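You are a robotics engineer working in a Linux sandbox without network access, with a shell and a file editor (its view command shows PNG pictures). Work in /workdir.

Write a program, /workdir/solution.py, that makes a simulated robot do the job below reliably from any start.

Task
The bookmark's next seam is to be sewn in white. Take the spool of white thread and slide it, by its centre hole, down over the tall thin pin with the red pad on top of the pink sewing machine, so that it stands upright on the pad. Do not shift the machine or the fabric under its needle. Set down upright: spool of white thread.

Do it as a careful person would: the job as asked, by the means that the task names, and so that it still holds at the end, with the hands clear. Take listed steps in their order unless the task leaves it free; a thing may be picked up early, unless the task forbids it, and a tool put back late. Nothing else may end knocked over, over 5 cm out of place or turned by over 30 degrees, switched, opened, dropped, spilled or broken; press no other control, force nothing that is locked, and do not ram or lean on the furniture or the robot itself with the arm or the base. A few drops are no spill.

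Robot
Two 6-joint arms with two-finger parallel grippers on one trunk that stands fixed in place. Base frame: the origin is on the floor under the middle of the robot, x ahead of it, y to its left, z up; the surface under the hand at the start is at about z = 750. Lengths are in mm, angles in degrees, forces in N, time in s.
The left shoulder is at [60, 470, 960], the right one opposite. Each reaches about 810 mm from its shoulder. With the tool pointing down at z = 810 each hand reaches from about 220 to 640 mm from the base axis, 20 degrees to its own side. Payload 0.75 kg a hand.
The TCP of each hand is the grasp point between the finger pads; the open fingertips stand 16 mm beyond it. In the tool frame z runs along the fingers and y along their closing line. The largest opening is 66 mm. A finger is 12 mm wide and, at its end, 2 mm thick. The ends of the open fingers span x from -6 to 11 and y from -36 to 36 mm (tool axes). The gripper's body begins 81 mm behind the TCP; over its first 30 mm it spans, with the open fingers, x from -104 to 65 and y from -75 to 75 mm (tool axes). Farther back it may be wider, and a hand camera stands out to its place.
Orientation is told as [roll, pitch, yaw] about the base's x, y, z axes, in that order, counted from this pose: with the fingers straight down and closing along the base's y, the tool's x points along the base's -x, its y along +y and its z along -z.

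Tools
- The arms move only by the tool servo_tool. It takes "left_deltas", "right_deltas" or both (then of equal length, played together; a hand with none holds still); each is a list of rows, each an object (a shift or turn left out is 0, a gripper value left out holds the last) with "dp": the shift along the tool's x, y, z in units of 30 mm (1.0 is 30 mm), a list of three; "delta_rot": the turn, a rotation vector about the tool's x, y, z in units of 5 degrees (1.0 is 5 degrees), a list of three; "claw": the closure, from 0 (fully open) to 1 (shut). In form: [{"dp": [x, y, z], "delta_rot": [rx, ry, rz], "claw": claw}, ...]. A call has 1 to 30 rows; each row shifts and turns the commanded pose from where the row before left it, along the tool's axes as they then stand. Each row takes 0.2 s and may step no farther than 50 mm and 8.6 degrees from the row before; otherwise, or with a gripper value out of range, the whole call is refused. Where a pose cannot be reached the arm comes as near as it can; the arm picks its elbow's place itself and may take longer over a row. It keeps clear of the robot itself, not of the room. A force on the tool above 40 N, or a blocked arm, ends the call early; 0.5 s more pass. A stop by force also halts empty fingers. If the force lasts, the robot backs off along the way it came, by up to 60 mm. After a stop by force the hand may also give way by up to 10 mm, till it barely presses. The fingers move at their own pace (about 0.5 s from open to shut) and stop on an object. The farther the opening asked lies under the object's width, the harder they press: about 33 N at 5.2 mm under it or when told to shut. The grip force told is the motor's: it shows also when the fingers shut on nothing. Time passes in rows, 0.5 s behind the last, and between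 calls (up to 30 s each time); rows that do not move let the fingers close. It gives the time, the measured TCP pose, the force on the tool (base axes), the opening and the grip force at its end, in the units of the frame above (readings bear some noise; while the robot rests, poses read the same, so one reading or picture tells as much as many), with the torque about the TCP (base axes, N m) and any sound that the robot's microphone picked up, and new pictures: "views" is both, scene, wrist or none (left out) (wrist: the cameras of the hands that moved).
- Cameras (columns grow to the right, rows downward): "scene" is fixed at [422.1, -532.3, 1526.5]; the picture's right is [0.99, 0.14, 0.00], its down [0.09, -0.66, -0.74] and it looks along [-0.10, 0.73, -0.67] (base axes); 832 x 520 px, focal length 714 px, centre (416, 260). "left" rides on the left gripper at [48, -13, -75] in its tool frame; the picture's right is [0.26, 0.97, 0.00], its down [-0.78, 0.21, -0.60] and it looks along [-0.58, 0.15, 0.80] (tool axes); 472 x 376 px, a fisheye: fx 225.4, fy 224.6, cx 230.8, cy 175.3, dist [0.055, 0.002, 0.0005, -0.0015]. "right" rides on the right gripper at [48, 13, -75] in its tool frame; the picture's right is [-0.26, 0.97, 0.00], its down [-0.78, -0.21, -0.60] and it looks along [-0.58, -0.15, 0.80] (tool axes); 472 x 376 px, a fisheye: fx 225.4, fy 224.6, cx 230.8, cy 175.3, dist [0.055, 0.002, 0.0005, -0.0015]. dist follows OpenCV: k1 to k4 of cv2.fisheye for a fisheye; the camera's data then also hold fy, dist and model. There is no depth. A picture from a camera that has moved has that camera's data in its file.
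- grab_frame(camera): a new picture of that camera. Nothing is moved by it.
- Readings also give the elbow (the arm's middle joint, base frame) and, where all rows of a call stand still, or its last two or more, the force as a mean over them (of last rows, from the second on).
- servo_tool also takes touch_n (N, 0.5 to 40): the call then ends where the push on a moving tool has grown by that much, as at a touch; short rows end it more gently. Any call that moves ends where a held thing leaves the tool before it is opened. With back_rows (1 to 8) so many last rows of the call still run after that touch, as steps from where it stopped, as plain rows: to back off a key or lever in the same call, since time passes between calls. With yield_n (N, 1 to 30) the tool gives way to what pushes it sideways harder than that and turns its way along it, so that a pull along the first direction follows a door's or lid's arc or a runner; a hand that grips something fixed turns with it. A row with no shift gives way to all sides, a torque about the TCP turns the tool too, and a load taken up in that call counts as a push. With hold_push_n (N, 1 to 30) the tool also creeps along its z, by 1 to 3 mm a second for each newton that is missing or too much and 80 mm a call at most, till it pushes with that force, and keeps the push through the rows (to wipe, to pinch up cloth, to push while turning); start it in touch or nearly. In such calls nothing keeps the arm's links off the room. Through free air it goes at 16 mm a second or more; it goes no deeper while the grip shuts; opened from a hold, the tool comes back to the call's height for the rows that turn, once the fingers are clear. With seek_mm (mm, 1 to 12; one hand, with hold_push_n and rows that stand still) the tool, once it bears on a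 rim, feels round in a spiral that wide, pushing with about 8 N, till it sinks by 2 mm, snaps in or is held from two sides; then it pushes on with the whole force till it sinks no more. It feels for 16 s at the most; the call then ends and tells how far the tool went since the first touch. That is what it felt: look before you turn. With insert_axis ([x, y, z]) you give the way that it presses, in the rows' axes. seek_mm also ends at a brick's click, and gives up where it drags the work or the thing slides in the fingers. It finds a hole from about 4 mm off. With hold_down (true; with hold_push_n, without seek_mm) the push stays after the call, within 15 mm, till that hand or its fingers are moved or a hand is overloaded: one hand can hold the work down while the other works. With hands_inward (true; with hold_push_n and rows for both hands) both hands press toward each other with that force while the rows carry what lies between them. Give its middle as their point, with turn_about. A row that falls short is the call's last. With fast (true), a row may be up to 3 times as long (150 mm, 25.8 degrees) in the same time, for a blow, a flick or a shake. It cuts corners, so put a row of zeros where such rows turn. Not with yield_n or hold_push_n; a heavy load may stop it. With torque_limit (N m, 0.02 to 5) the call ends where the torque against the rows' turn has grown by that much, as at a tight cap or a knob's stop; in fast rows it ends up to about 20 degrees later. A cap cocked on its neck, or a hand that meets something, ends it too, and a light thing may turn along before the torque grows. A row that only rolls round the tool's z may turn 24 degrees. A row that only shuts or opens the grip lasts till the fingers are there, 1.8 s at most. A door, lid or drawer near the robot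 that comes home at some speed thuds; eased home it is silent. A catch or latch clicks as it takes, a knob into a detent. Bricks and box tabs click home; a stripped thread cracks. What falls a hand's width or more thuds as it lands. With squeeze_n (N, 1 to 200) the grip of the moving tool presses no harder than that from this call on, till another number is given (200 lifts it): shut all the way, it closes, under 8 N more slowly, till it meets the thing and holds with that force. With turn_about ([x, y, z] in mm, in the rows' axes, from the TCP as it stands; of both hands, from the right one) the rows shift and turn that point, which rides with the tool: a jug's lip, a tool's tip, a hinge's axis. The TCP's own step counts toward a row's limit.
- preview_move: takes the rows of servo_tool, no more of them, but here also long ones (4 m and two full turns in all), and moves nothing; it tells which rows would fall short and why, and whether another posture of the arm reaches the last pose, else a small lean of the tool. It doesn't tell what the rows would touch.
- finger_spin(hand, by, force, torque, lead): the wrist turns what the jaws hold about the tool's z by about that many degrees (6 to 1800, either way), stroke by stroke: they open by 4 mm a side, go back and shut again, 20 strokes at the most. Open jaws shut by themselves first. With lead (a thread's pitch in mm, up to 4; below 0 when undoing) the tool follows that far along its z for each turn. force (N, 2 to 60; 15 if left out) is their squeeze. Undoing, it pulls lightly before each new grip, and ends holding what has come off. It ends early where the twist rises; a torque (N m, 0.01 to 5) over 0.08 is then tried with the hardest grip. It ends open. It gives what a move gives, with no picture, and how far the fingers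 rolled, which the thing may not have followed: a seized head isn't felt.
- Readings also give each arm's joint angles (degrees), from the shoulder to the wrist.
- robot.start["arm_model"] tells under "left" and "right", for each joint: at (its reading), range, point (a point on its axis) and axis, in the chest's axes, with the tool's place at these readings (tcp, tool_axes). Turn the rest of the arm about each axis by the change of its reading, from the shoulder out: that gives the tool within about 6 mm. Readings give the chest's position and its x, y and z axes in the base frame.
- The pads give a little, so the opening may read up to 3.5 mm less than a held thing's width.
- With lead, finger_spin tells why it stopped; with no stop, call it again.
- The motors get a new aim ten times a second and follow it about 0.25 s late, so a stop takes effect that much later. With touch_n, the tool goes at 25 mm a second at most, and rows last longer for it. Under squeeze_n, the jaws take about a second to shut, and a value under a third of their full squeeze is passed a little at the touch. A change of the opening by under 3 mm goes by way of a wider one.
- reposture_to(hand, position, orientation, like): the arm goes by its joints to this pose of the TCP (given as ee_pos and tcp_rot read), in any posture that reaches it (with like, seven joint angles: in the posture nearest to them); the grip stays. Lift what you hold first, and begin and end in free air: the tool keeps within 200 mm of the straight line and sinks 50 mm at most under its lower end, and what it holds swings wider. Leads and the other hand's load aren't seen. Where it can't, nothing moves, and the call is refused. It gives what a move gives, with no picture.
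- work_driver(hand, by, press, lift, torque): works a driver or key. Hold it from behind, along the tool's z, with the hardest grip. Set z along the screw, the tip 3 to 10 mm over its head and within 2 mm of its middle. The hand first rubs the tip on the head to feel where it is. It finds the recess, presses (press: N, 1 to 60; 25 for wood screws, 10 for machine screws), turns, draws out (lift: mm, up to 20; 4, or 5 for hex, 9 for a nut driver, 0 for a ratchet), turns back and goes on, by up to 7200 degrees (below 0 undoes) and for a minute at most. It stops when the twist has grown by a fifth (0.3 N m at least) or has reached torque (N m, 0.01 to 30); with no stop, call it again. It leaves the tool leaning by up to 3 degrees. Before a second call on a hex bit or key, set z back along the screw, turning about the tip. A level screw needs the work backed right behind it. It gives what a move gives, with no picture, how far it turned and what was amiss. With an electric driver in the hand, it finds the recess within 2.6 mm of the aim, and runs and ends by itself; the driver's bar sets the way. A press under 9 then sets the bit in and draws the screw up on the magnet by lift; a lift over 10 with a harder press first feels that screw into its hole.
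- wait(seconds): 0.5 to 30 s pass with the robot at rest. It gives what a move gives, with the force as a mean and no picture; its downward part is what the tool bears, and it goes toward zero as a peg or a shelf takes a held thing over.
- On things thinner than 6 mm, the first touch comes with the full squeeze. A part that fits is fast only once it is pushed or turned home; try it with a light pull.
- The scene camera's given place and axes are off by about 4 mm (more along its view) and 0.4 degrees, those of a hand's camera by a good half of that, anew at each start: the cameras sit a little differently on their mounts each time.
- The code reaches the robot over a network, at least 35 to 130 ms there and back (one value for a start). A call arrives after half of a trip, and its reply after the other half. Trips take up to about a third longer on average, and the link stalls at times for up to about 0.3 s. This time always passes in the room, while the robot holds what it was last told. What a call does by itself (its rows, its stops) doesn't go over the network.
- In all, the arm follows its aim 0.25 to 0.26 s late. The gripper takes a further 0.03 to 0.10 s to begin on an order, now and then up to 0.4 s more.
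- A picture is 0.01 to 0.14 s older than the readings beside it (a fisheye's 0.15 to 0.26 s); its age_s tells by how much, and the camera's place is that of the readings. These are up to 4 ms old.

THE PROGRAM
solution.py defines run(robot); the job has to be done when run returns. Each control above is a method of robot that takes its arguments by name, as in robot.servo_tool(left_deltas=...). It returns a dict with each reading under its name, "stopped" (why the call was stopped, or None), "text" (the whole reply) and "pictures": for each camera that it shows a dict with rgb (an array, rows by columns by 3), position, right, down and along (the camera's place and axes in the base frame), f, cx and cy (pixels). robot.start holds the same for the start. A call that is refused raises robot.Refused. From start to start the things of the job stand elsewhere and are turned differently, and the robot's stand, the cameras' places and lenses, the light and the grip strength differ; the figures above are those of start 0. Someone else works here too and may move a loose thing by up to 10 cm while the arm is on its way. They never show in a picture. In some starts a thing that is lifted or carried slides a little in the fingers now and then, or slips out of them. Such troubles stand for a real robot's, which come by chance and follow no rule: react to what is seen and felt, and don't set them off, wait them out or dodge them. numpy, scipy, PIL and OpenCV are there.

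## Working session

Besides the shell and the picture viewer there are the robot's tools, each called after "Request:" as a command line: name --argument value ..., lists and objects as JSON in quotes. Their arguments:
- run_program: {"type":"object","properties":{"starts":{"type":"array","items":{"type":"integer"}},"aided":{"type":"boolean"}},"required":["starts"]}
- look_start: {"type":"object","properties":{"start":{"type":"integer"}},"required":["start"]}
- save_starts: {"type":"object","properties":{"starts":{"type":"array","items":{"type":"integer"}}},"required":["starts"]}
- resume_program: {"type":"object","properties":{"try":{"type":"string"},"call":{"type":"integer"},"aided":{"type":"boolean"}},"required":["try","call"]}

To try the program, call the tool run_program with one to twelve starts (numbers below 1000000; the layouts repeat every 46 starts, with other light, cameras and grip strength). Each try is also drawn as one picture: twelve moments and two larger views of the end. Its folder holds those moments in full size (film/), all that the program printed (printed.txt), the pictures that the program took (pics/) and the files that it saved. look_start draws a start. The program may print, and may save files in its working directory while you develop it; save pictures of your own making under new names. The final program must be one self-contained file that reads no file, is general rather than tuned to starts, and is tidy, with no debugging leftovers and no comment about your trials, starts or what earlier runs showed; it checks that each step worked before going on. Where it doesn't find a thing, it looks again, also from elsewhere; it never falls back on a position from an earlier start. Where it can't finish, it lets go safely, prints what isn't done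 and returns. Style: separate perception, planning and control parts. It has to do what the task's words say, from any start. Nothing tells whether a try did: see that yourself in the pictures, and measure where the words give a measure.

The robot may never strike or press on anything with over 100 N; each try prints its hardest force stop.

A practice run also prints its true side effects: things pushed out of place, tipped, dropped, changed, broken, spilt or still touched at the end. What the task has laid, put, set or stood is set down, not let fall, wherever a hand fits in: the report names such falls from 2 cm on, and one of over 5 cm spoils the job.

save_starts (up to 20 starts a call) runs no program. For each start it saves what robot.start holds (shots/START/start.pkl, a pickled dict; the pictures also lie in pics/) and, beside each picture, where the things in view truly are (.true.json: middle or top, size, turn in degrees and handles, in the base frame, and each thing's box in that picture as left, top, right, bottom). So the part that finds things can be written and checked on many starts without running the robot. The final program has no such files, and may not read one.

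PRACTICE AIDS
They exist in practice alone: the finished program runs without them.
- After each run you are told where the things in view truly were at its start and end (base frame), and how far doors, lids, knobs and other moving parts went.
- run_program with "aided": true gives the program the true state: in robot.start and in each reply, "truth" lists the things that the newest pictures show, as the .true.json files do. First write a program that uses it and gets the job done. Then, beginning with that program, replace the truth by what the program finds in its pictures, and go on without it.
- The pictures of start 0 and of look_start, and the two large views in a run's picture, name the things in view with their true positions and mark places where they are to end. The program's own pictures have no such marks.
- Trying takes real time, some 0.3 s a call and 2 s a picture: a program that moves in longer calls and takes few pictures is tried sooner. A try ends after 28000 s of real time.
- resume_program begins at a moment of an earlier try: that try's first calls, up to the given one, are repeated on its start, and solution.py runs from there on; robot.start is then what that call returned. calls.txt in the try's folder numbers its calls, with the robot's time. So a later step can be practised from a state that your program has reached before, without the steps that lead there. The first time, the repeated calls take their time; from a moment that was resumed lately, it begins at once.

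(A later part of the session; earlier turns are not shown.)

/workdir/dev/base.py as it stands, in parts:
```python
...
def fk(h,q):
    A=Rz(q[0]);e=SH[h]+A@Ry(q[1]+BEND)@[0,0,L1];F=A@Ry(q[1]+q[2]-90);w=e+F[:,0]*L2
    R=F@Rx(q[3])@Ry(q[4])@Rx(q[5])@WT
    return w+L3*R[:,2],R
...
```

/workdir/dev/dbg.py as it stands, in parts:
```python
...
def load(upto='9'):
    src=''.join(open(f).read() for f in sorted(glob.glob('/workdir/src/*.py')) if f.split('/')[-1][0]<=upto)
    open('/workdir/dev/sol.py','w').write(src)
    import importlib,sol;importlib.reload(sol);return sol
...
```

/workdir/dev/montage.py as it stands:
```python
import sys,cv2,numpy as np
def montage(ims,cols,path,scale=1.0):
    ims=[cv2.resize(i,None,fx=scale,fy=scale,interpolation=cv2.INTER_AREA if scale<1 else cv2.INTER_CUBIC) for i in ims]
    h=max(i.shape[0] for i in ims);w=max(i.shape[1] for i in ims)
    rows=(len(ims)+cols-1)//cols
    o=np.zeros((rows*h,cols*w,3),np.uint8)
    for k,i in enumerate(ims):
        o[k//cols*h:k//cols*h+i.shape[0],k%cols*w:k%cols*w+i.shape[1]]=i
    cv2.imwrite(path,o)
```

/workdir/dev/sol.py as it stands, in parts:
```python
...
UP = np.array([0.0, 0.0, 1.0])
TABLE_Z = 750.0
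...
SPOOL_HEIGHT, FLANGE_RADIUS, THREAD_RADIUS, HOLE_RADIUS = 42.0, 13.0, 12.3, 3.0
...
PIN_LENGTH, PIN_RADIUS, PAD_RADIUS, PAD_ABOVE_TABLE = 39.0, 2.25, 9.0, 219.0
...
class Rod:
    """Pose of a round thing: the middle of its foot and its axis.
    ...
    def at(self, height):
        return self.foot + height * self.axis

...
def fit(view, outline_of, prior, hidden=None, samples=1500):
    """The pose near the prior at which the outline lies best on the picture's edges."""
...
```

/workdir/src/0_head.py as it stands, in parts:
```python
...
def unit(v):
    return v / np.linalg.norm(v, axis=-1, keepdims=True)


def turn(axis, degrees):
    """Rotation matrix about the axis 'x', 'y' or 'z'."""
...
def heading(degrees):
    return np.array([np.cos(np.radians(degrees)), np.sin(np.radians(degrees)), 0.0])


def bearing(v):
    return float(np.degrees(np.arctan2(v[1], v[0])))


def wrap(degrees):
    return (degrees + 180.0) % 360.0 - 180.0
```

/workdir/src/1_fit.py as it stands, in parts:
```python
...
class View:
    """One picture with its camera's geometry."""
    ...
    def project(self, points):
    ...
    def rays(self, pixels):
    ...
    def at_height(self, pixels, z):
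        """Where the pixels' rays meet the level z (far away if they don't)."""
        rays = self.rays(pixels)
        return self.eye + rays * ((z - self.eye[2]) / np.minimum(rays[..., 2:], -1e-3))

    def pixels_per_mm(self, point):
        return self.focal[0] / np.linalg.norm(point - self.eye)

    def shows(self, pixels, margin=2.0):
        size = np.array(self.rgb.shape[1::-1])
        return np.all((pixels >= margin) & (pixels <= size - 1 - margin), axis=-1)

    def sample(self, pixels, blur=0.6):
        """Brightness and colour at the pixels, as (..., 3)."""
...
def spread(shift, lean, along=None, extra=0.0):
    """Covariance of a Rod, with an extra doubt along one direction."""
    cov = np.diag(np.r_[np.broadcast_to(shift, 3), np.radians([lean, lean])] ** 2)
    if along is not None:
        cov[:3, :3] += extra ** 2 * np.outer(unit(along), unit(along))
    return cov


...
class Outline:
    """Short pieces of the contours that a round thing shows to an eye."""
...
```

```bash
cd /workdir; python3 - <<'E'
import pickle,numpy as np,sys
sys.path.insert(0,'dev')
from base import *
np.set_printoptions(suppress=True,precision=1,linewidth=200)
L=pickle.load(open('runs/006_start9/log.pkl','rb'))
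for o in L[:9]:
    r=o['r'];print(o['tag'],r['t'],r['left_ee_pos'],fk('left',o['Q']['left'])[0],r['right_ee_pos'],r['stopped'],[t['centre'] for t in o.get('truth',[]) if 'white' in t['name']],[l for l in r['text'].split('\n') if not l.startswith(('t:','left','right','chest'))])
print([(o['tag'],o['r']['stopped']) for o in L if o['r']['stopped']])
E
head -24 runs/006_start9/calls.txt | tr '\n' ';'
```

```text
far 2.8 [281.8, 7.5, 885.9] [280.7   7.1 887.7] [310.7, -170.3, 1095.3] None [[317.0, -69.0, 771.0]] []
near 4.6 [290.8, -12.9, 815.0] [293.9 -20.6 822. ] [310.7, -170.4, 1095.3] None [[317.0, -69.0, 771.0]] []
at 7.1 [315.8, -65.2, 775.1] [318.7 -72.6 784. ] [310.7, -170.4, 1095.2] None [[317.0, -69.0, 771.0]] []
lift 13.3 [307.7, -47.3, 854.5] [308.4 -50.9 877. ] [310.8, -170.5, 1095.2] None [[317.0, -45.0, 850.0]] []
obs 18.8 [291.2, -18.5, 1071.7] [ 291.2  -14.8 1097. ] [478.1, 11.7, 1018.6] None [[296.0, -18.0, 1067.0]] []
over 21.6 [400.2, -29.2, 1097.7] [ 522.   60. 1059.] [491.5, 2.2, 999.4] None [[403.0, -22.0, 1098.0]] ['stops so far: 1, the hardest at 40 N']
over2 23.9 [418.1, -41.8, 1086.7] [ 641.  142. 1002.] [510.4, -15.7, 987.3] stopped in row 8 (left hand): the force on the tool passed its limit at 40 N (the readings are from after the stop) (hand on the other arm); the commanded pose is now the measured one [[421.0, -34.0, 1089.0]] ['stops so far: 2, the hardest at 40 N', 'stopped in row 8 (left hand): the force on the tool passed its limit at 40 N (the readings are from after the stop) (hand on the other arm); the commanded pose is now the measured one']
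j0 1 0 24.9 [417.8, -41.7, 1086.5] [ 641.2  142.4 1002. ] [510.1, -15.5, 987.2] None [] ['stops so far: 2, the hardest at 40 N']
j0 1 1 25.7 [417.8, -41.6, 1086.5] [ 641.5  142.8 1002. ] [510.0, -15.5, 987.1] None [] ['stops so far: 2, the hardest at 40 N']
[('over2', 'stopped in row 8 (left hand): the force on the tool passed its limit at 40 N (the readings are from after the stop) (hand on the other arm); the commanded pose is now the measured one')]
1 2.8 s reposture_to;2 2.9 s grab_frame;3 3.0 s grab_frame;4 4.6 s servo_tool;5 4.6 s grab_frame;6 4.7 s grab_frame;7 5.5 s servo_tool;8 7.1 s servo_tool;9 7.1 s grab_frame;10 9.7 s servo_tool;11 11.3 s wait;12 13.3 s servo_tool;13 13.4 s grab_frame;14 15.5 s servo_tool;15 17.6 s reposture_to;16 18.8 s servo_tool;17 18.9 s grab_frame;18 20.4 s reposture_to;19 21.6 s servo_tool;20 21.6 s grab_frame;21 21.7 s grab_frame;22 21.8 s grab_frame;23 23.9 s servo_tool;24 24.0 s grab_frame;
```

View /workdir/runs/006_start9/film.png

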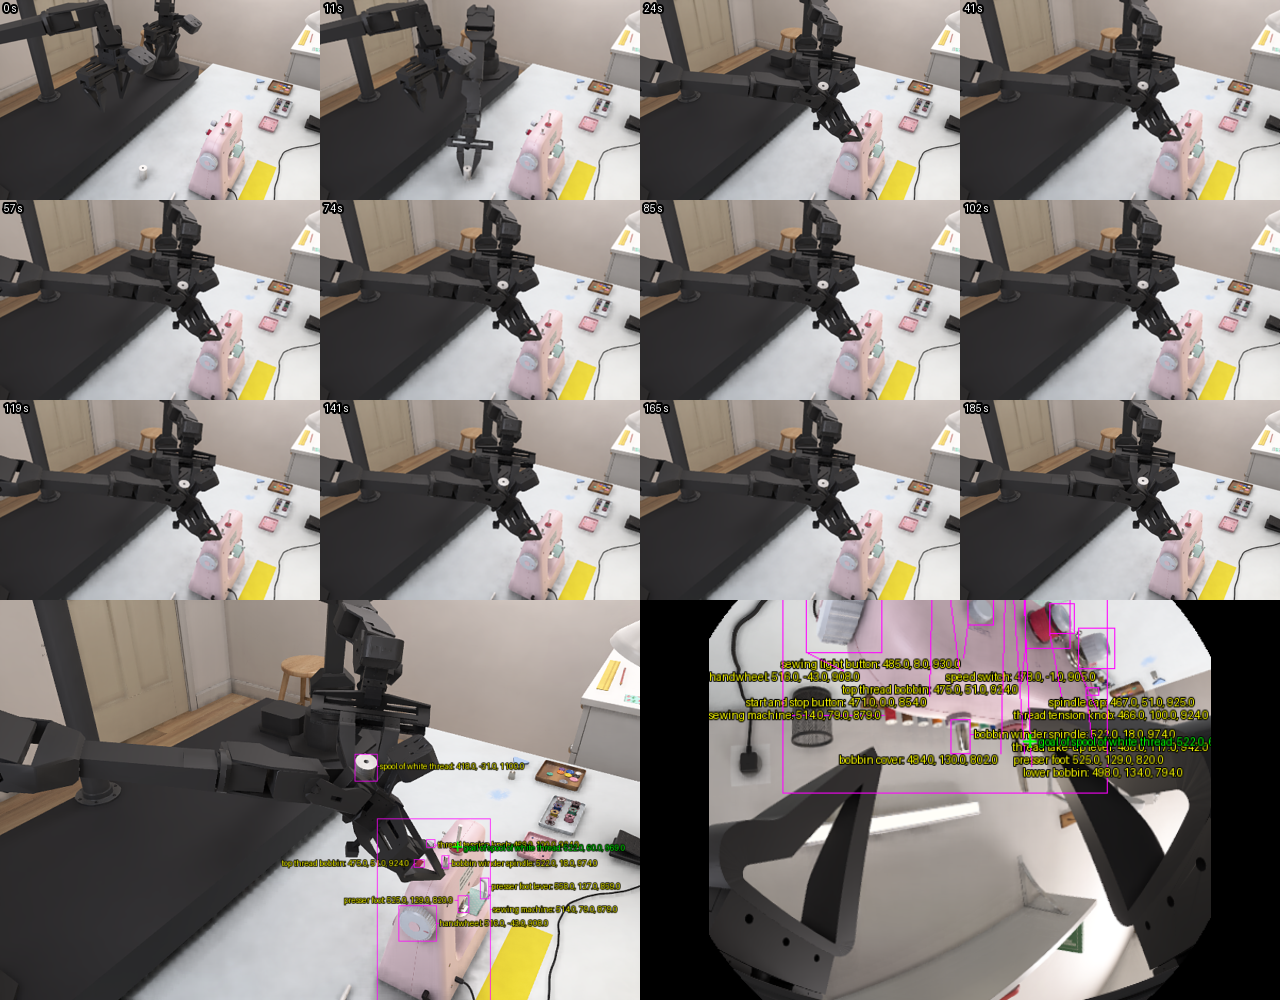

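```bash
cd /workdir; cat > src/3_kin.py <<'E'
# ----------------------------------------------------------------------------
# Planning: kinematics and clearances
# ----------------------------------------------------------------------------

TOOL_DOWN = np.diag([-1.0, 1.0, -1.0])
WRIST_TO_TOOL = np.array([[0.0, 0.0, 1.0], [0.0, 1.0, 0.0], [-1.0, 0.0, 0.0]])
FULL_OPENING = 66.0


def tool_rotation(roll_pitch_yaw):
    return Rotation.from_euler("xyz", roll_pitch_yaw, degrees=True).as_matrix() @ TOOL_DOWN


def leaning_tool(lean, azimuth):
    """Fingers closing level, raised by `lean` from straight down, pointing to `azimuth`."""
    return tool_rotation([0.0, -lean, azimuth])


class Kinematics:
    """One arm. Its six joints: waist, shoulder, elbow, forearm roll, wrist pitch, wrist roll."""
    READ = [0, 1, 3, 4, 5, 6]

    def __init__(self, name, start):
        model = start["arm_model"][name]
        point = np.array(model["point"], float) + start["chest position"]
        self.shoulder = point[1]
        upper = point[3] - point[1]
        self.upper = np.linalg.norm(upper)
        self.fore = np.linalg.norm(point[5] - point[3])
        self.hand = np.linalg.norm(np.add(model["tcp"], start["chest position"]) - point[5])
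        self.bend = np.degrees(np.arccos(upper[2] / self.upper))
        self.bend = self.bend * np.sign(upper @ heading(model["at"][0] * model["axis"][0][2])) - model["at"][1]
        mirror = model["axis"][0][2]
        self.sign = np.array([mirror, 1, 1, mirror, 1, mirror], float)
        self.limits = np.array(model["range"], float)[self.READ]
        self.camera_side = 13.0 * mirror

    def from_readings(self, angles):
        return np.array(angles, float)[self.READ] * self.sign

    def to_readings(self, q):
        angles = np.zeros(7)
        angles[self.READ] = q * self.sign
        return angles.tolist()

    def _chain(self, q):
        waist = turn("z", q[0])
        elbow = self.shoulder + waist @ turn("y", q[1] + self.bend)[:, 2] * self.upper
        forearm = waist @ turn("y", q[1] + q[2] - 90.0)
        wrist = elbow + forearm[:, 0] * self.fore
        rotation = forearm @ turn("x", q[3]) @ turn("y", q[4]) @ turn("x", q[5]) @ WRIST_TO_TOOL
        return elbow, wrist, rotation

    def pose(self, q):
        _, wrist, rotation = self._chain(q)
        return wrist + self.hand * rotation[:, 2], rotation

    def solve(self, position, rotation, slack=8.0):
        """Joints for a pose (elbow up, forearm not flipped), or None if out of reach."""
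        wrist = position - self.hand * rotation[:, 2] - self.shoulder
        reach = np.linalg.norm(wrist)
        if not 150.0 < reach < self.upper + self.fore - slack:
            return None
        rise = np.degrees(np.arcsin(wrist[2] / reach))
        at_shoulder, at_wrist = (np.degrees(np.arccos((a * a + reach ** 2 - b * b) / (2 * a * reach)))
                                 for a, b in ((self.upper, self.fore), (self.fore, self.upper)))
        shoulder = 90.0 - rise - at_shoulder - self.bend
        elbow = 90.0 - rise + at_wrist - shoulder
        forearm = turn("z", bearing(wrist)) @ turn("y", shoulder + elbow - 90.0)
        rest = forearm.T @ rotation @ WRIST_TO_TOOL.T
        pitch = np.degrees(np.arccos(np.clip(rest[0, 0], -1, 1)))
        roll = np.degrees(np.arctan2(rest[1, 0], -rest[2, 0]))
        if abs(roll) > 90.0:
            roll, pitch = wrap(roll + 180.0), -pitch
        last = (turn("x", roll) @ turn("y", pitch)).T @ rest
        q = np.array([bearing(wrist), shoulder, elbow, roll, pitch,
                      np.degrees(np.arctan2(last[2, 1], last[1, 1]))])
        return q if np.all((q > self.limits[:, 0] + 5) & (q < self.limits[:, 1] - 5)) else None

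    def jacobian(self, q, point):
        """Shift of a point that rides on the tool (mm) and turn of the tool, per degree of each joint."""
        position, rotation = self.pose(q)
        local = rotation.T @ (point - position)
        columns = []
        for step in 0.01 * np.eye(6):
            p, r = self.pose(q + step)
            spin = Rotation.from_matrix(r @ rotation.T).as_rotvec(degrees=True)
            columns.append(np.r_[p + r @ local - point, spin] / 0.01)
        return np.array(columns).T

    def solve_near(self, q, position, rotation):
        """Joints near q for a pose; gives up some yaw rather than whirl the wrist."""
        weights = np.diag([1.0, 1.0, 1.0, 3.0, 3.0, 0.5])
        stay = np.diag([0.01, 0.01, 0.01, 0.15, 0.01, 0.05])
        first = q = np.array(q, float)
        for _ in range(12):
            p, r = self.pose(q)
            error = np.r_[position - p, Rotation.from_matrix(rotation @ r.T).as_rotvec(degrees=True)]
            step = np.linalg.lstsq(np.r_[weights @ self.jacobian(q, p), stay],
                                   np.r_[weights @ error, stay @ (first - q)], rcond=None)[0]
            q = np.clip(q + step * min(1.0, 12.0 / max(np.abs(step).max(), 1e-9)),
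                        self.limits[:, 0] + 3, self.limits[:, 1] - 3)
            q[2] = max(q[2], self.bend + 8.0)
            if np.abs(step).max() < 0.005:
                break
        return q

    def balls(self, q, opening=FULL_OPENING):
        """Centres and radii of balls that cover the hand and the arm."""
        elbow, wrist, rotation = self._chain(q)
        half = opening / 2
        hand = [(52, self.camera_side, -82, 17), (-82, 0, -108, 34), (-45, 0, -130, 24),
                (0, 0, -130, 38), (0, 0, -165, 34)]
        for s in (-1, 1):
            hand += [(2, s * (half + 1), 9, 9), (2, s * (half + 3), -8, 13), (2, s * (half + 7), -28, 20),
                     (0, s * (half + 8), -55, 28), (0, s * 55, -94, 27), (0, s * 22, -94, 29)]
        hand = np.array(hand, float)
        steps = np.linspace(0, 1, 8)[:, None]
        links = np.r_[wrist + steps * (elbow - wrist), elbow + steps[1:6] * (self.shoulder - elbow)]
        centres = wrist + self.hand * rotation[:, 2] + hand[:, :3] @ rotation.T
        return np.r_[centres, links], np.r_[hand[:, 3], np.full(len(links), 38.0)]


E
cat > dev/v3.py <<'E'
from dbg import *
S=load()
ims=[]
st=pickle.load(open('shots/6/start.pkl','rb'))
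K={h:S.Kinematics(h,st) for h in('left','right')}
print([(k.upper,k.fore,k.hand,k.bend,k.shoulder) for k in K.values()])
for d,tag,cam in [('005_start6','over3','scene'),('005_start2','over3','scene'),('005_start17','at','scene'),('005_start17','over3','right')]:
    o={o['tag']:o for o in pickle.load(open(f'runs/{d}/log.pkl','rb'))}[tag]
    v=S.View(o['pics'][cam]);im=v.rgb[:,:,::-1].astype(np.uint8);im=(255*(im/255.)**0.55).astype(np.uint8).copy()
    for h in K:
        if h==cam: continue
        q=K[h].from_readings(o['r'][h+'_joint angles']);C,R=K[h].balls(q,o['r'][h+'_gripper_width'])
        for c,r in zip(C,R):
            if (c-v.eye)@v.axes[2]>50: cv2.circle(im,tuple(int(x) for x in v.project(c)),int(r*v.pixels_per_mm(c)),(0,160,0),1,cv2.LINE_AA)
    ims.append(im)
montage(ims,2,'view/a.png')
E
python3 dev/v3.py
```

```text
[(np.float64(305.8527259973336), np.float64(299.9179554478191), np.float64(199.70986455355686), np.float64(11.237628522331615), array([ 59.8, 470.1, 960.1])), (np.float64(305.81978353272046), np.float64(300.06934198614823), np.float64(199.7106156417328), np.float64(11.224875319249572), array([  59.8, -469.9,  960.1]))]
```

View /workdir/view/a.png

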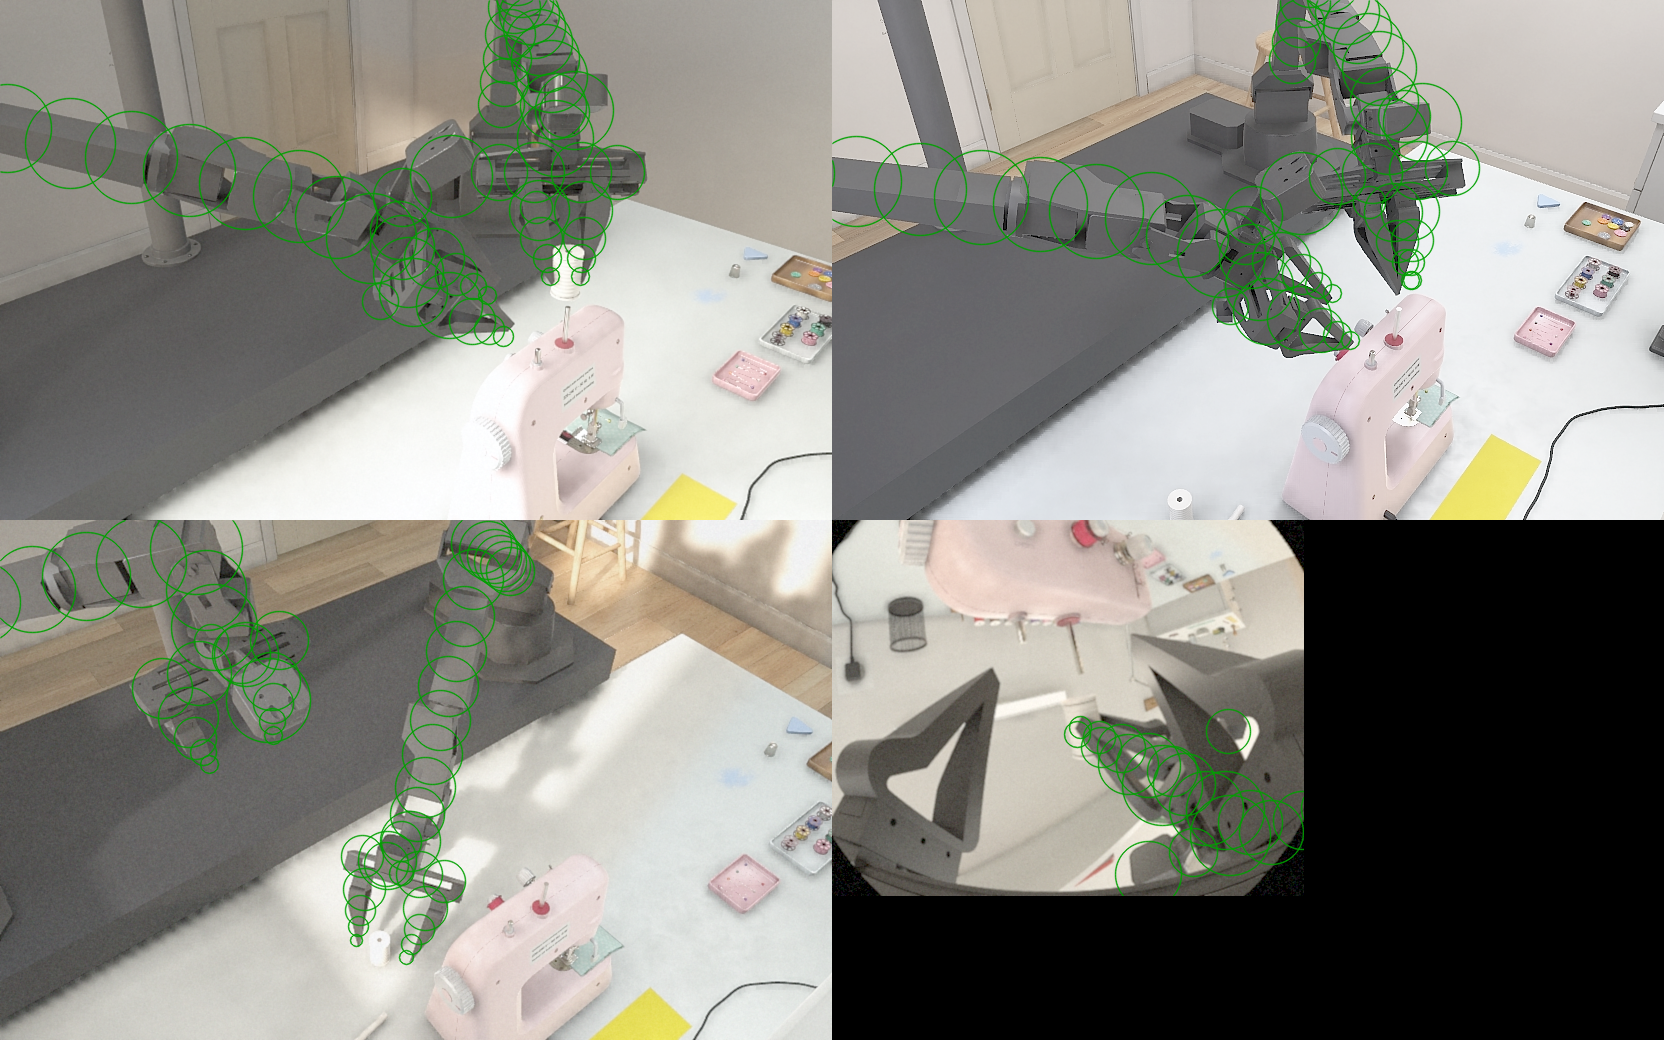

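```bash
cd /workdir; sed -i 's/(-82, 0, -108, 34)/(-82, 0, -103, 34)/' src/3_kin.py; cat > src/2_find.py <<'E'
# ----------------------------------------------------------------------------
# Perception: finding the pin, the machine and the spool
# ----------------------------------------------------------------------------

WORK_MIDDLE = np.array([420.0, 0.0, TABLE_Z + 100.0])


def in_work_area(points):
    x, y = points[..., 0], points[..., 1]
    return (x > 120) & (np.hypot(x - 60, np.abs(y) - 470) < 830) & (np.abs(y) < 700)


def local_maxima(image, sigma, least):
    """Pixels (column, row) of the blobs in a one-plane image, strongest first."""
    smooth = cv2.GaussianBlur(image, (0, 0), sigma)
    rows, columns = np.nonzero((smooth >= cv2.dilate(smooth, np.ones((5, 5)))) & (smooth > least))
    return np.c_[columns, rows][np.argsort(-smooth[rows, columns])].astype(float)


def circle(radii, count=12):
    return np.concatenate([r * np.array([heading(a) for a in np.arange(count) * 360 / count]) for r in radii])


def redness(planes):
    return (planes[..., 1] - 0.6 * np.maximum(-planes[..., 2] - 0.5 * planes[..., 1], 0)) / (planes[..., 0] + 15)


def near_pixel(view, pixels, point, slack):
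    """Which pixels may show a point, given the doubt (mm) about it and about the camera's aim."""
    aim = 0.12 if view.dist is not None else 0.02
    reach = aim * view.focal[0] + slack * view.pixels_per_mm(point)
    return np.linalg.norm(pixels - view.project(point), axis=-1) < reach


def find_pin(view, expected=None, hidden=None):
    """The thin pin on its red pad, anywhere or near where it is expected."""
    scale = view.pixels_per_mm(WORK_MIDDLE + 120 * UP if expected is None else expected)
    red = np.clip(redness(view.planes), 0, 0.6)
    pixels = local_maxima(red - cv2.GaussianBlur(red, (0, 0), 12 * scale), 3.2 * scale, 0.04)
    if expected is None:
        feet = view.at_height(pixels, TABLE_Z + PAD_ABOVE_TABLE)
        feet = feet[in_work_area(feet)]
    else:
        pixels = pixels[near_pixel(view, pixels, expected, 18.0)]
        feet = view.eye + view.rays(pixels) * np.linalg.norm(expected - view.eye)
    fixed = view.dist is None
    best, best_score = None, 0.0
    for foot in feet[:10]:
        prior = Rod(foot, cov=spread(2.5, 0.4 if fixed else 3.5, foot - view.eye, 4.0 if fixed else 10.0))
        pin = fit(view, pin_outline, prior, hidden, samples=600)
        pad = view.project(pin.foot + circle([6.0]))
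        if not view.shows(pad, 0).any():
            continue
        contrast = np.median(redness(view.sample(pad[view.shows(pad, 0)])))
        around = view.sample(view.project(pin.foot - 4 * UP + circle([15.0])))
        pale = np.mean((redness(around) < 0.6 * contrast) & (around[:, 0] > 70))
        score = pin.quality * min(contrast / 0.25, 1.0) * (0.4 + 0.6 * pale)
        if score > max(best_score, 0.22):
            best, best_score = pin, score
    return best


def machine_heading(view, pin):
    """The direction of the pink machine's length, from the pink that its body must cover."""
    pink = view.planes[..., 1] / (view.planes[..., 0] + 15)
    pink = pink - np.median(pink[view.planes[..., 0] > 120])
    body = np.array([(along, across, -depth) for along in (-70, -50, 50, 70, 85)
                     for across in (-10, 0, 10) for depth in (25, 45, 185, 205)], float)
    headings = np.arange(0.0, 180.0, 3.0)
    scores = []
    for angle in headings:
        pixels = view.project(pin.foot + body @ turn("z", angle).T)
        seen = view.shows(pixels)
        columns, rows = pixels[seen].round().astype(int).T
        votes = np.where(view.planes[rows, columns, 0] > 70, np.clip(pink[rows, columns] / 0.04, 0, 1), 0.6)
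        scores.append((votes.sum() + 0.6 * (~seen).sum()) / len(body))
    weights = np.exp((np.array(scores) - max(scores)) / 0.02)
    return float(np.degrees(np.angle(weights @ np.exp(2j * np.radians(headings)))) / 2)


def thread_is_white(view, spool):
    """The thread must be about as pale as the spool's end and have no colour of its own."""
    o = Outline(spool, view.eye)
    side = np.array([spool.at(h) + THREAD_RADIUS * unit(o.front + k * o.side)
                     for h in (10, 18, 26) for k in (-0.5, 0, 0.5)])
    thread = view.sample(view.project(side)).mean(0)
    end = np.median(view.sample(view.project(spool.at(SPOOL_HEIGHT) + circle([8.0]))), 0)
    tint = np.linalg.norm(thread[1:] / thread[0] - end[1:] / end[0])
    return thread[0] > 0.4 * end[0] and tint < 0.12


def find_standing_spool(view, expected=None):
    """The white spool standing on the table, found by the dark hole in its pale end."""
    scale = view.pixels_per_mm(WORK_MIDDLE - 60 * UP if expected is None else expected)
    bright = np.log(cv2.GaussianBlur(view.planes[..., 0], (0, 0), 0.6) + 10)
    size = 2 * int(4.5 * scale + 1.5) + 1
    kernel = cv2.getStructuringElement(cv2.MORPH_ELLIPSE, (size, size))
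    pixels = local_maxima(cv2.morphologyEx(bright, cv2.MORPH_BLACKHAT, kernel), max(scale, 0.8), 0.04)
    tops = view.at_height(pixels, TABLE_Z + SPOOL_HEIGHT)
    keep = in_work_area(tops) if expected is None else near_pixel(view, pixels, expected + SPOOL_HEIGHT * UP, 25.0)
    pixels, tops = pixels[keep], tops[keep]
    if not len(tops):
        return None
    rings = view.sample(view.project(tops[:, None] + circle([6.0, 9.0])))
    level = rings[..., 0].mean(1)
    hole = view.sample(pixels[:, None], 1.0)[:, 0, 0]
    likeness = np.minimum((rings[..., 0].min(1) - hole) / level, 0.4) - 2.0 * rings[..., 0].std(1) / level
    likeness[level < 90] = -1.0
    fixed = view.dist is None
    best = None
    for i in np.argsort(-likeness)[:6]:
        if likeness[i] < -0.02:
            break
        sight = tops[i] - view.eye
        doubt = 4.0 if fixed else 0.12 * np.linalg.norm(sight)
        prior = Rod(tops[i] - SPOOL_HEIGHT * UP, cov=spread(1.5, 0.4 if fixed else 3.0, sight, doubt))
        spool = fit(view, spool_outline, prior, samples=600)
        spool.quality += 0.5 * likeness[i]
        if spool.quality > (0.4 if best is None else best.quality) and thread_is_white(view, spool):
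            best = spool
    return best


E
cat > dev/v4.py <<'E'
from dbg import *
S=load()
for s in range(60):
    d=pickle.load(open(f'shots/{s}/start.pkl','rb'))
    T={t['name']:t for t in json.load(open(f'shots/{s}/pics/000_scene.true.json'))['things']}
    v=S.View(d['pictures']['scene']);t=time.time()
    pin=S.find_pin(v);sp=S.find_standing_spool(v)
    o=f'{s} '
    if pin: o+=f"pin {pin.foot-T['spool pin']['top']} q{pin.quality:.2f} hd {S.wrap(2*(S.machine_heading(v,pin)-T['sewing machine']['yaw']))/2:.0f} "
    else: o+='NOPIN '
    if sp: o+=f"spool {sp.at(21)-T['spool of white thread']['centre']} q{sp.quality:.2f}"
    else: o+='NOSPOOL'
    print(o,'%.1f'%(time.time()-t))
E
python3 dev/v4.py | sed 's/  */ /g'
```

```text
0 pin [ 2.98 -4.79 -0.12] q0.69 hd 36 spool [ 4.05 -1.71 -2.47] q0.76 1.9
1 pin [-3.81 7.59 -2.36] q0.70 hd 8 spool [-3.11 7.46 0.38] q0.86 1.7
2 pin [-5.79 -4.36 0.54] q0.78 hd 11 spool [-5.46 -1.97 -0.11] q0.82 1.8
3 pin [-4.62 0.56 -1.46] q0.65 hd 0 spool [-4.18 0.64 0.75] q0.75 1.8
4 pin [ 3.08 1.49 -2. ] q0.73 hd 12 spool [5.43 2.83 1.42] q0.72 1.7
5 pin [ -9.83 -10.88 1.12] q0.68 hd 10 spool [-7.13 -1.76 -3.94] q0.77 1.7
6 pin [5.29 1.15 4.12] q0.67 hd 21 spool [6.26 2.94 1.67] q0.61 1.9
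7 pin [-1.55 1.49 2.22] q0.76 hd 12 spool [-3.03 1.53 -0.51] q0.86 1.6
8 pin [ 0.92 -0.92 -3.03] q0.73 hd 8 spool [ 1.41 -0.87 -1.05] q0.75 1.8
9 pin [ 0.07 -3.67 -0.11] q0.73 hd -7 spool [-0.21 -1.19 -0.31] q0.75 1.7
10 pin [ 4.34 -2.47 -0.16] q0.58 hd 3 spool [ 7.91 -5.75 -3.04] q0.84 1.7
11 pin [ 2.76 -0.58 -0.51] q0.70 hd 17 spool [0.35 0.3 0.57] q0.87 1.6
12 pin [-0.57 -5.45 -1.33] q0.70 hd 6 spool [-1.06 -7.53 0.2 ] q0.85 1.7
13 pin [ 1.07 -7.17 2.89] q0.71 hd 24 spool [ 1.01 -7.22 2.39] q0.83 1.7
14 pin [-0.12 2.44 0.54] q0.61 hd 15 spool [0.32 3.76 0.11] q0.79 1.7
15 pin [-0.29 -9.66 -2.36] q0.67 hd 0 spool [-1.69 -5.43 -1.62] q0.76 1.7
16 pin [-1.23 1.65 -2.35] q0.75 hd 4 spool [-2.88 -1.98 2.54] q0.89 1.7
17 pin [-0.54 -0.63 -2.29] q0.68 hd 3 spool [-1.9 -1.9 1.57] q0.77 1.7
18 pin [-6.48 7.29 -1.92] q0.76 hd 23 spool [-8.34 2.21 1.15] q0.79 1.7
19 pin [ 0.07 -1.66 -2.42] q0.68 hd 21 spool [-0.99 -1.17 -1.23] q0.79 1.7
20 pin [-0.94 -7.45 -2.52] q0.77 hd 1 spool [-0.21 -7.55 0.83] q0.90 1.7
21 pin [-0.69 -3.31 -0.99] q0.76 hd -3 spool [-0.48 -5.25 -0.95] q0.87 2.0
22 pin [ 8.56 -6.19 2.29] q0.77 hd 6 spool [ 9.13 -4.4 -1.35] q0.89 1.8
23 pin [ 0.54 1.79 -1.42] q0.71 hd 8 spool [-0.04 2.04 -0.77] q0.93 1.9
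24 pin [ -7.36 -10.98 -0.51] q0.71 hd -29 spool [-11.29 -13.42 0.03] q0.72 1.4
25 pin [0.36 3.19 0.09] q0.75 hd 14 spool [0.45 3.63 1.01] q0.89 1.7
26 pin [-2.38 -4. -1.41] q0.62 hd 19 spool [-1.2 -6.56 -1.1 ] q0.51 1.8
27 pin [-2.01 -1.98 1.52] q0.71 hd 31 spool [ 2.2 -4.7 -1.34] q0.72 1.6
28 pin [-1.35 -0.09 0.68] q0.68 hd 26 spool [-1.16 -0.16 0.48] q0.87 2.4
29 pin [5.63 7.07 2.31] q0.69 hd 5 spool [ 5.38 5.65 -0.12] q0.88 1.9
30 pin [-6.02 1.75 0.42] q0.74 hd 35 spool [-5.36 2.85 -0.55] q0.82 1.5
31 pin [-6.29 6.46 -0.14] q0.71 hd 14 spool [-6.98 1.31 2.77] q0.72 1.7
32 pin [ 4. -0.41 2.8 ] q0.67 hd 10 spool [ 1.78 0.95 -0.72] q0.93 1.9
33 pin [-6.77 -1.53 -0.58] q0.60 hd -14 spool [-6.17 1.95 -1.58] q0.68 1.8
34 pin [-3.78 2.18 -0.36] q0.67 hd 5 spool [-4.32 -0.3 2.13] q0.85 1.7
35 pin [-3.47 -4.15 -4.62] q0.70 hd 13 spool [ 1.24 -5.84 1.3 ] q0.87 1.7
36 pin [-0.24 -4.27 -1.38] q0.68 hd -31 spool [ 1.65 -5.13 -0.21] q0.88 1.8
37 pin [ 0.94 0.69 -1.81] q0.67 hd 10 spool [0.6 0.51 1.25] q0.81 1.4
38 pin [1.57 2.81 0.76] q0.74 hd 13 spool [0.09 3.52 1.29] q0.86 2.4
39 pin [7.92 4.04 2.79] q0.76 hd 13 spool [6.69 5.74 1.08] q0.91 1.6
40 pin [2.6 5.78 1.73] q0.69 hd -3 spool [0.84 4.36 0.49] q0.88 1.7
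41 pin [-1.96 -2.8 0.66] q0.72 hd 20 spool [-4.77 -0.69 -0.53] q0.84 1.7
42 pin [8.74 8.18 1.11] q0.74 hd 23 spool [ 5.29 1.81 -1.37] q0.92 1.8
43 pin [ 1.45 12. 2.36] q0.70 hd 14 spool [-0.59 10.68 0.18] q0.75 1.6
44 pin [4.97 1.41 1.72] q0.75 hd 5 spool [4.01 0.97 1.76] q0.89 1.8
45 pin [ 1.16 -5.07 1.18] q0.73 hd 15 spool [ 1.29 -1.88 -1.32] q0.83 1.6
46 pin [ 6.92 -4.73 -3. ] q0.66 hd 0 spool [ 7.45 -3.84 -0.25] q0.82 1.6
47 pin [-11.43 -3.05 -4.13] q0.62 hd -2 spool [-13.5 -0.11 -1.05] q0.79 1.7
48 pin [-6.59 7.28 -0.66] q0.74 hd 7 spool [-7.3 6.02 2.15] q0.88 1.5
49 pin [-4.96 -1.27 -1.52] q0.75 hd 2 spool [-3.58 -3.01 -0.85] q0.74 1.5
50 pin [-3.99 0.66 -4.7 ] q0.60 hd 18 spool [-3.35 0.45 -0.44] q0.82 1.8
51 pin [-2.2 -9.6 -0.23] q0.62 hd -47 spool [-0.39 -8.11 0.26] q0.52 1.2
52 pin [ 3.22 -6.8 -1.2 ] q0.70 hd 3 spool [ 5.29 -6. -1.2 ] q0.75 1.6
53 pin [-12.14 -0.88 -0.22] q0.72 hd 14 spool [-14.36 -2.02 0.37] q0.85 1.5
54 pin [ 0.89 -11.8 -1.43] q0.69 hd 14 spool [ 2.09 -13.48 0.37] q0.78 1.7
55 pin [4.29 3.65 1.01] q0.71 hd -7 spool [1.77 2.3 1.81] q0.88 2.0
56 pin [-1.58 5.54 -1.17] q0.67 hd 13 spool [-0.6 8.63 -1.59] q0.79 1.6
57 pin [ 0.62 3.66 -1.32] q0.73 hd -4 spool [4.34 5.25 0.15] q0.89 1.6
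58 pin [-1.19 -1.96 2.16] q0.74 hd 14 spool [-1.71 -1.37 0.24] q0.87 1.6
59 pin [-1.44 1.94 -0.48] q0.69 hd 6 spool [-1.25 2.59 1.34] q0.90 1.6
```

```bash
cd /workdir; python3 - <<'E'
s=open('src/2_find.py').read()
a=s.index('def machine_heading');b=s.index('def thread_is_white')
s=s[:a]+'''def machine_heading(view, pin):
    """The direction from the pin to the machine's needle end, by matching its pink silhouette."""
    planes = cv2.GaussianBlur(view.planes, (0, 0), 1.5)
    tint = planes[..., 1] / (planes[..., 0] + 15)
    pink = np.clip((tint - np.median(tint[planes[..., 0] > 120]) - 0.02) / 0.04, 0, 1)
    votes = np.where(planes[..., 0] > 70, pink - 0.3, 0.0)
    blocks = [np.array([(a, b, z) for z, lengths, widths in levels for a in lengths for b in widths], float)
              for levels in MACHINE_BLOCKS]

    def score(angle):
        mask = np.zeros(votes.shape, np.uint8)
        for corners in blocks:
            pixels = view.project(pin.foot + corners @ turn("z", angle).T)
            cv2.fillConvexPoly(mask, cv2.convexHull(pixels.round().astype(np.int32)), 1)
        return votes[mask > 0].sum()

    return float(max(np.arange(-180.0, 180.0, 3.0), key=score))


'''+s[b:]
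s=s.replace('''TABLE_Z + 100.0])
''','''TABLE_Z + 100.0])

# The machine's bed, pillar and arm, from the pad: levels of (height, lengthwise span, span back to front).
MACHINE_BLOCKS = (((-219, (-92, 130), (-46, 62)), (-170, (-92, 130), (-42, 56))),
                  ((-170, (-92, -25), (-42, 56)), (-20, (-75, -25), (-22, 34))),
                  ((-80, (-75, 100), (-28, 44)), (-8, (-60, 90), (-18, 30))))
''',1)
open('src/2_find.py','w').write(s)
E
cat > dev/v4.py <<'E'
from dbg import *
S=load();E=[]
for s in range(60):
    d=pickle.load(open(f'shots/{s}/start.pkl','rb'))
    T={t['name']:t for t in json.load(open(f'shots/{s}/pics/000_scene.true.json'))['things']}
    v=S.View(d['pictures']['scene']);t=time.time()
    pin=S.find_pin(v)
    E.append(int(S.wrap(S.machine_heading(v,pin)-T['sewing machine']['yaw']-180)))
print(E)
E
python3 dev/v4.py
```

```text
[-138, 0, 0, 3, 0, 0, -165, 0, 0, 0, -3, 3, 0, 3, 3, 0, 0, 0, 0, 0, 0, 0, 0, 0, -3, 0, -162, 9, -168, 0, 0, -168, 0, 0, 0, 0, -3, 0, 0, 0, 0, 0, 0, 0, 0, 3, 3, 0, 0, 0, 0, -9, -171, 0, 0, 0, -105, 0, 0, 0]
```

```bash
cd /workdir; python3 - <<'E'
s=open('src/2_find.py').read()
s=s.replace('''    tint = planes[..., 1] / (planes[..., 0] + 15)
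    pink = np.clip((tint - np.median(tint[planes[..., 0] > 120]) - 0.02) / 0.04, 0, 1)
''','''    tint = (planes[..., 1] + 0.5 * planes[..., 2]) / (planes[..., 0] + 15)
    pink = np.clip((tint - np.median(tint[planes[..., 0] > 120]) - 0.008) / 0.015, 0, 1)
''').replace('''np.arange(-180.0, 180.0, 3.0), key=score))''','''bearing(pin.foot) + np.arange(15.0, 166.0, 3.0), key=score))''')
s=s.replace('''by matching its pink silhouette."""''','''by matching its pink silhouette.

    Only headings are tried at which the machine's front is toward the robot.
    """''')
open('src/2_find.py','w').write(s)
E
python3 dev/v4.py
```

```text
[0, 1, 0, 0, 1, -3, -1, -1, 1, 0, -3, -2, 0, 0, 1, 0, 0, -2, -1, 3, 2, 3, 0, 1, 0, -2, 18, -62, 1, 0, 0, 1, -2, 0, -2, 0, 0, 3, 1, -1, -2, -2, 0, 0, -2, 0, 3, 0, -1, 0, 1, -2, 0, -1, 0, -2, 0, -2, -2, 3]
```

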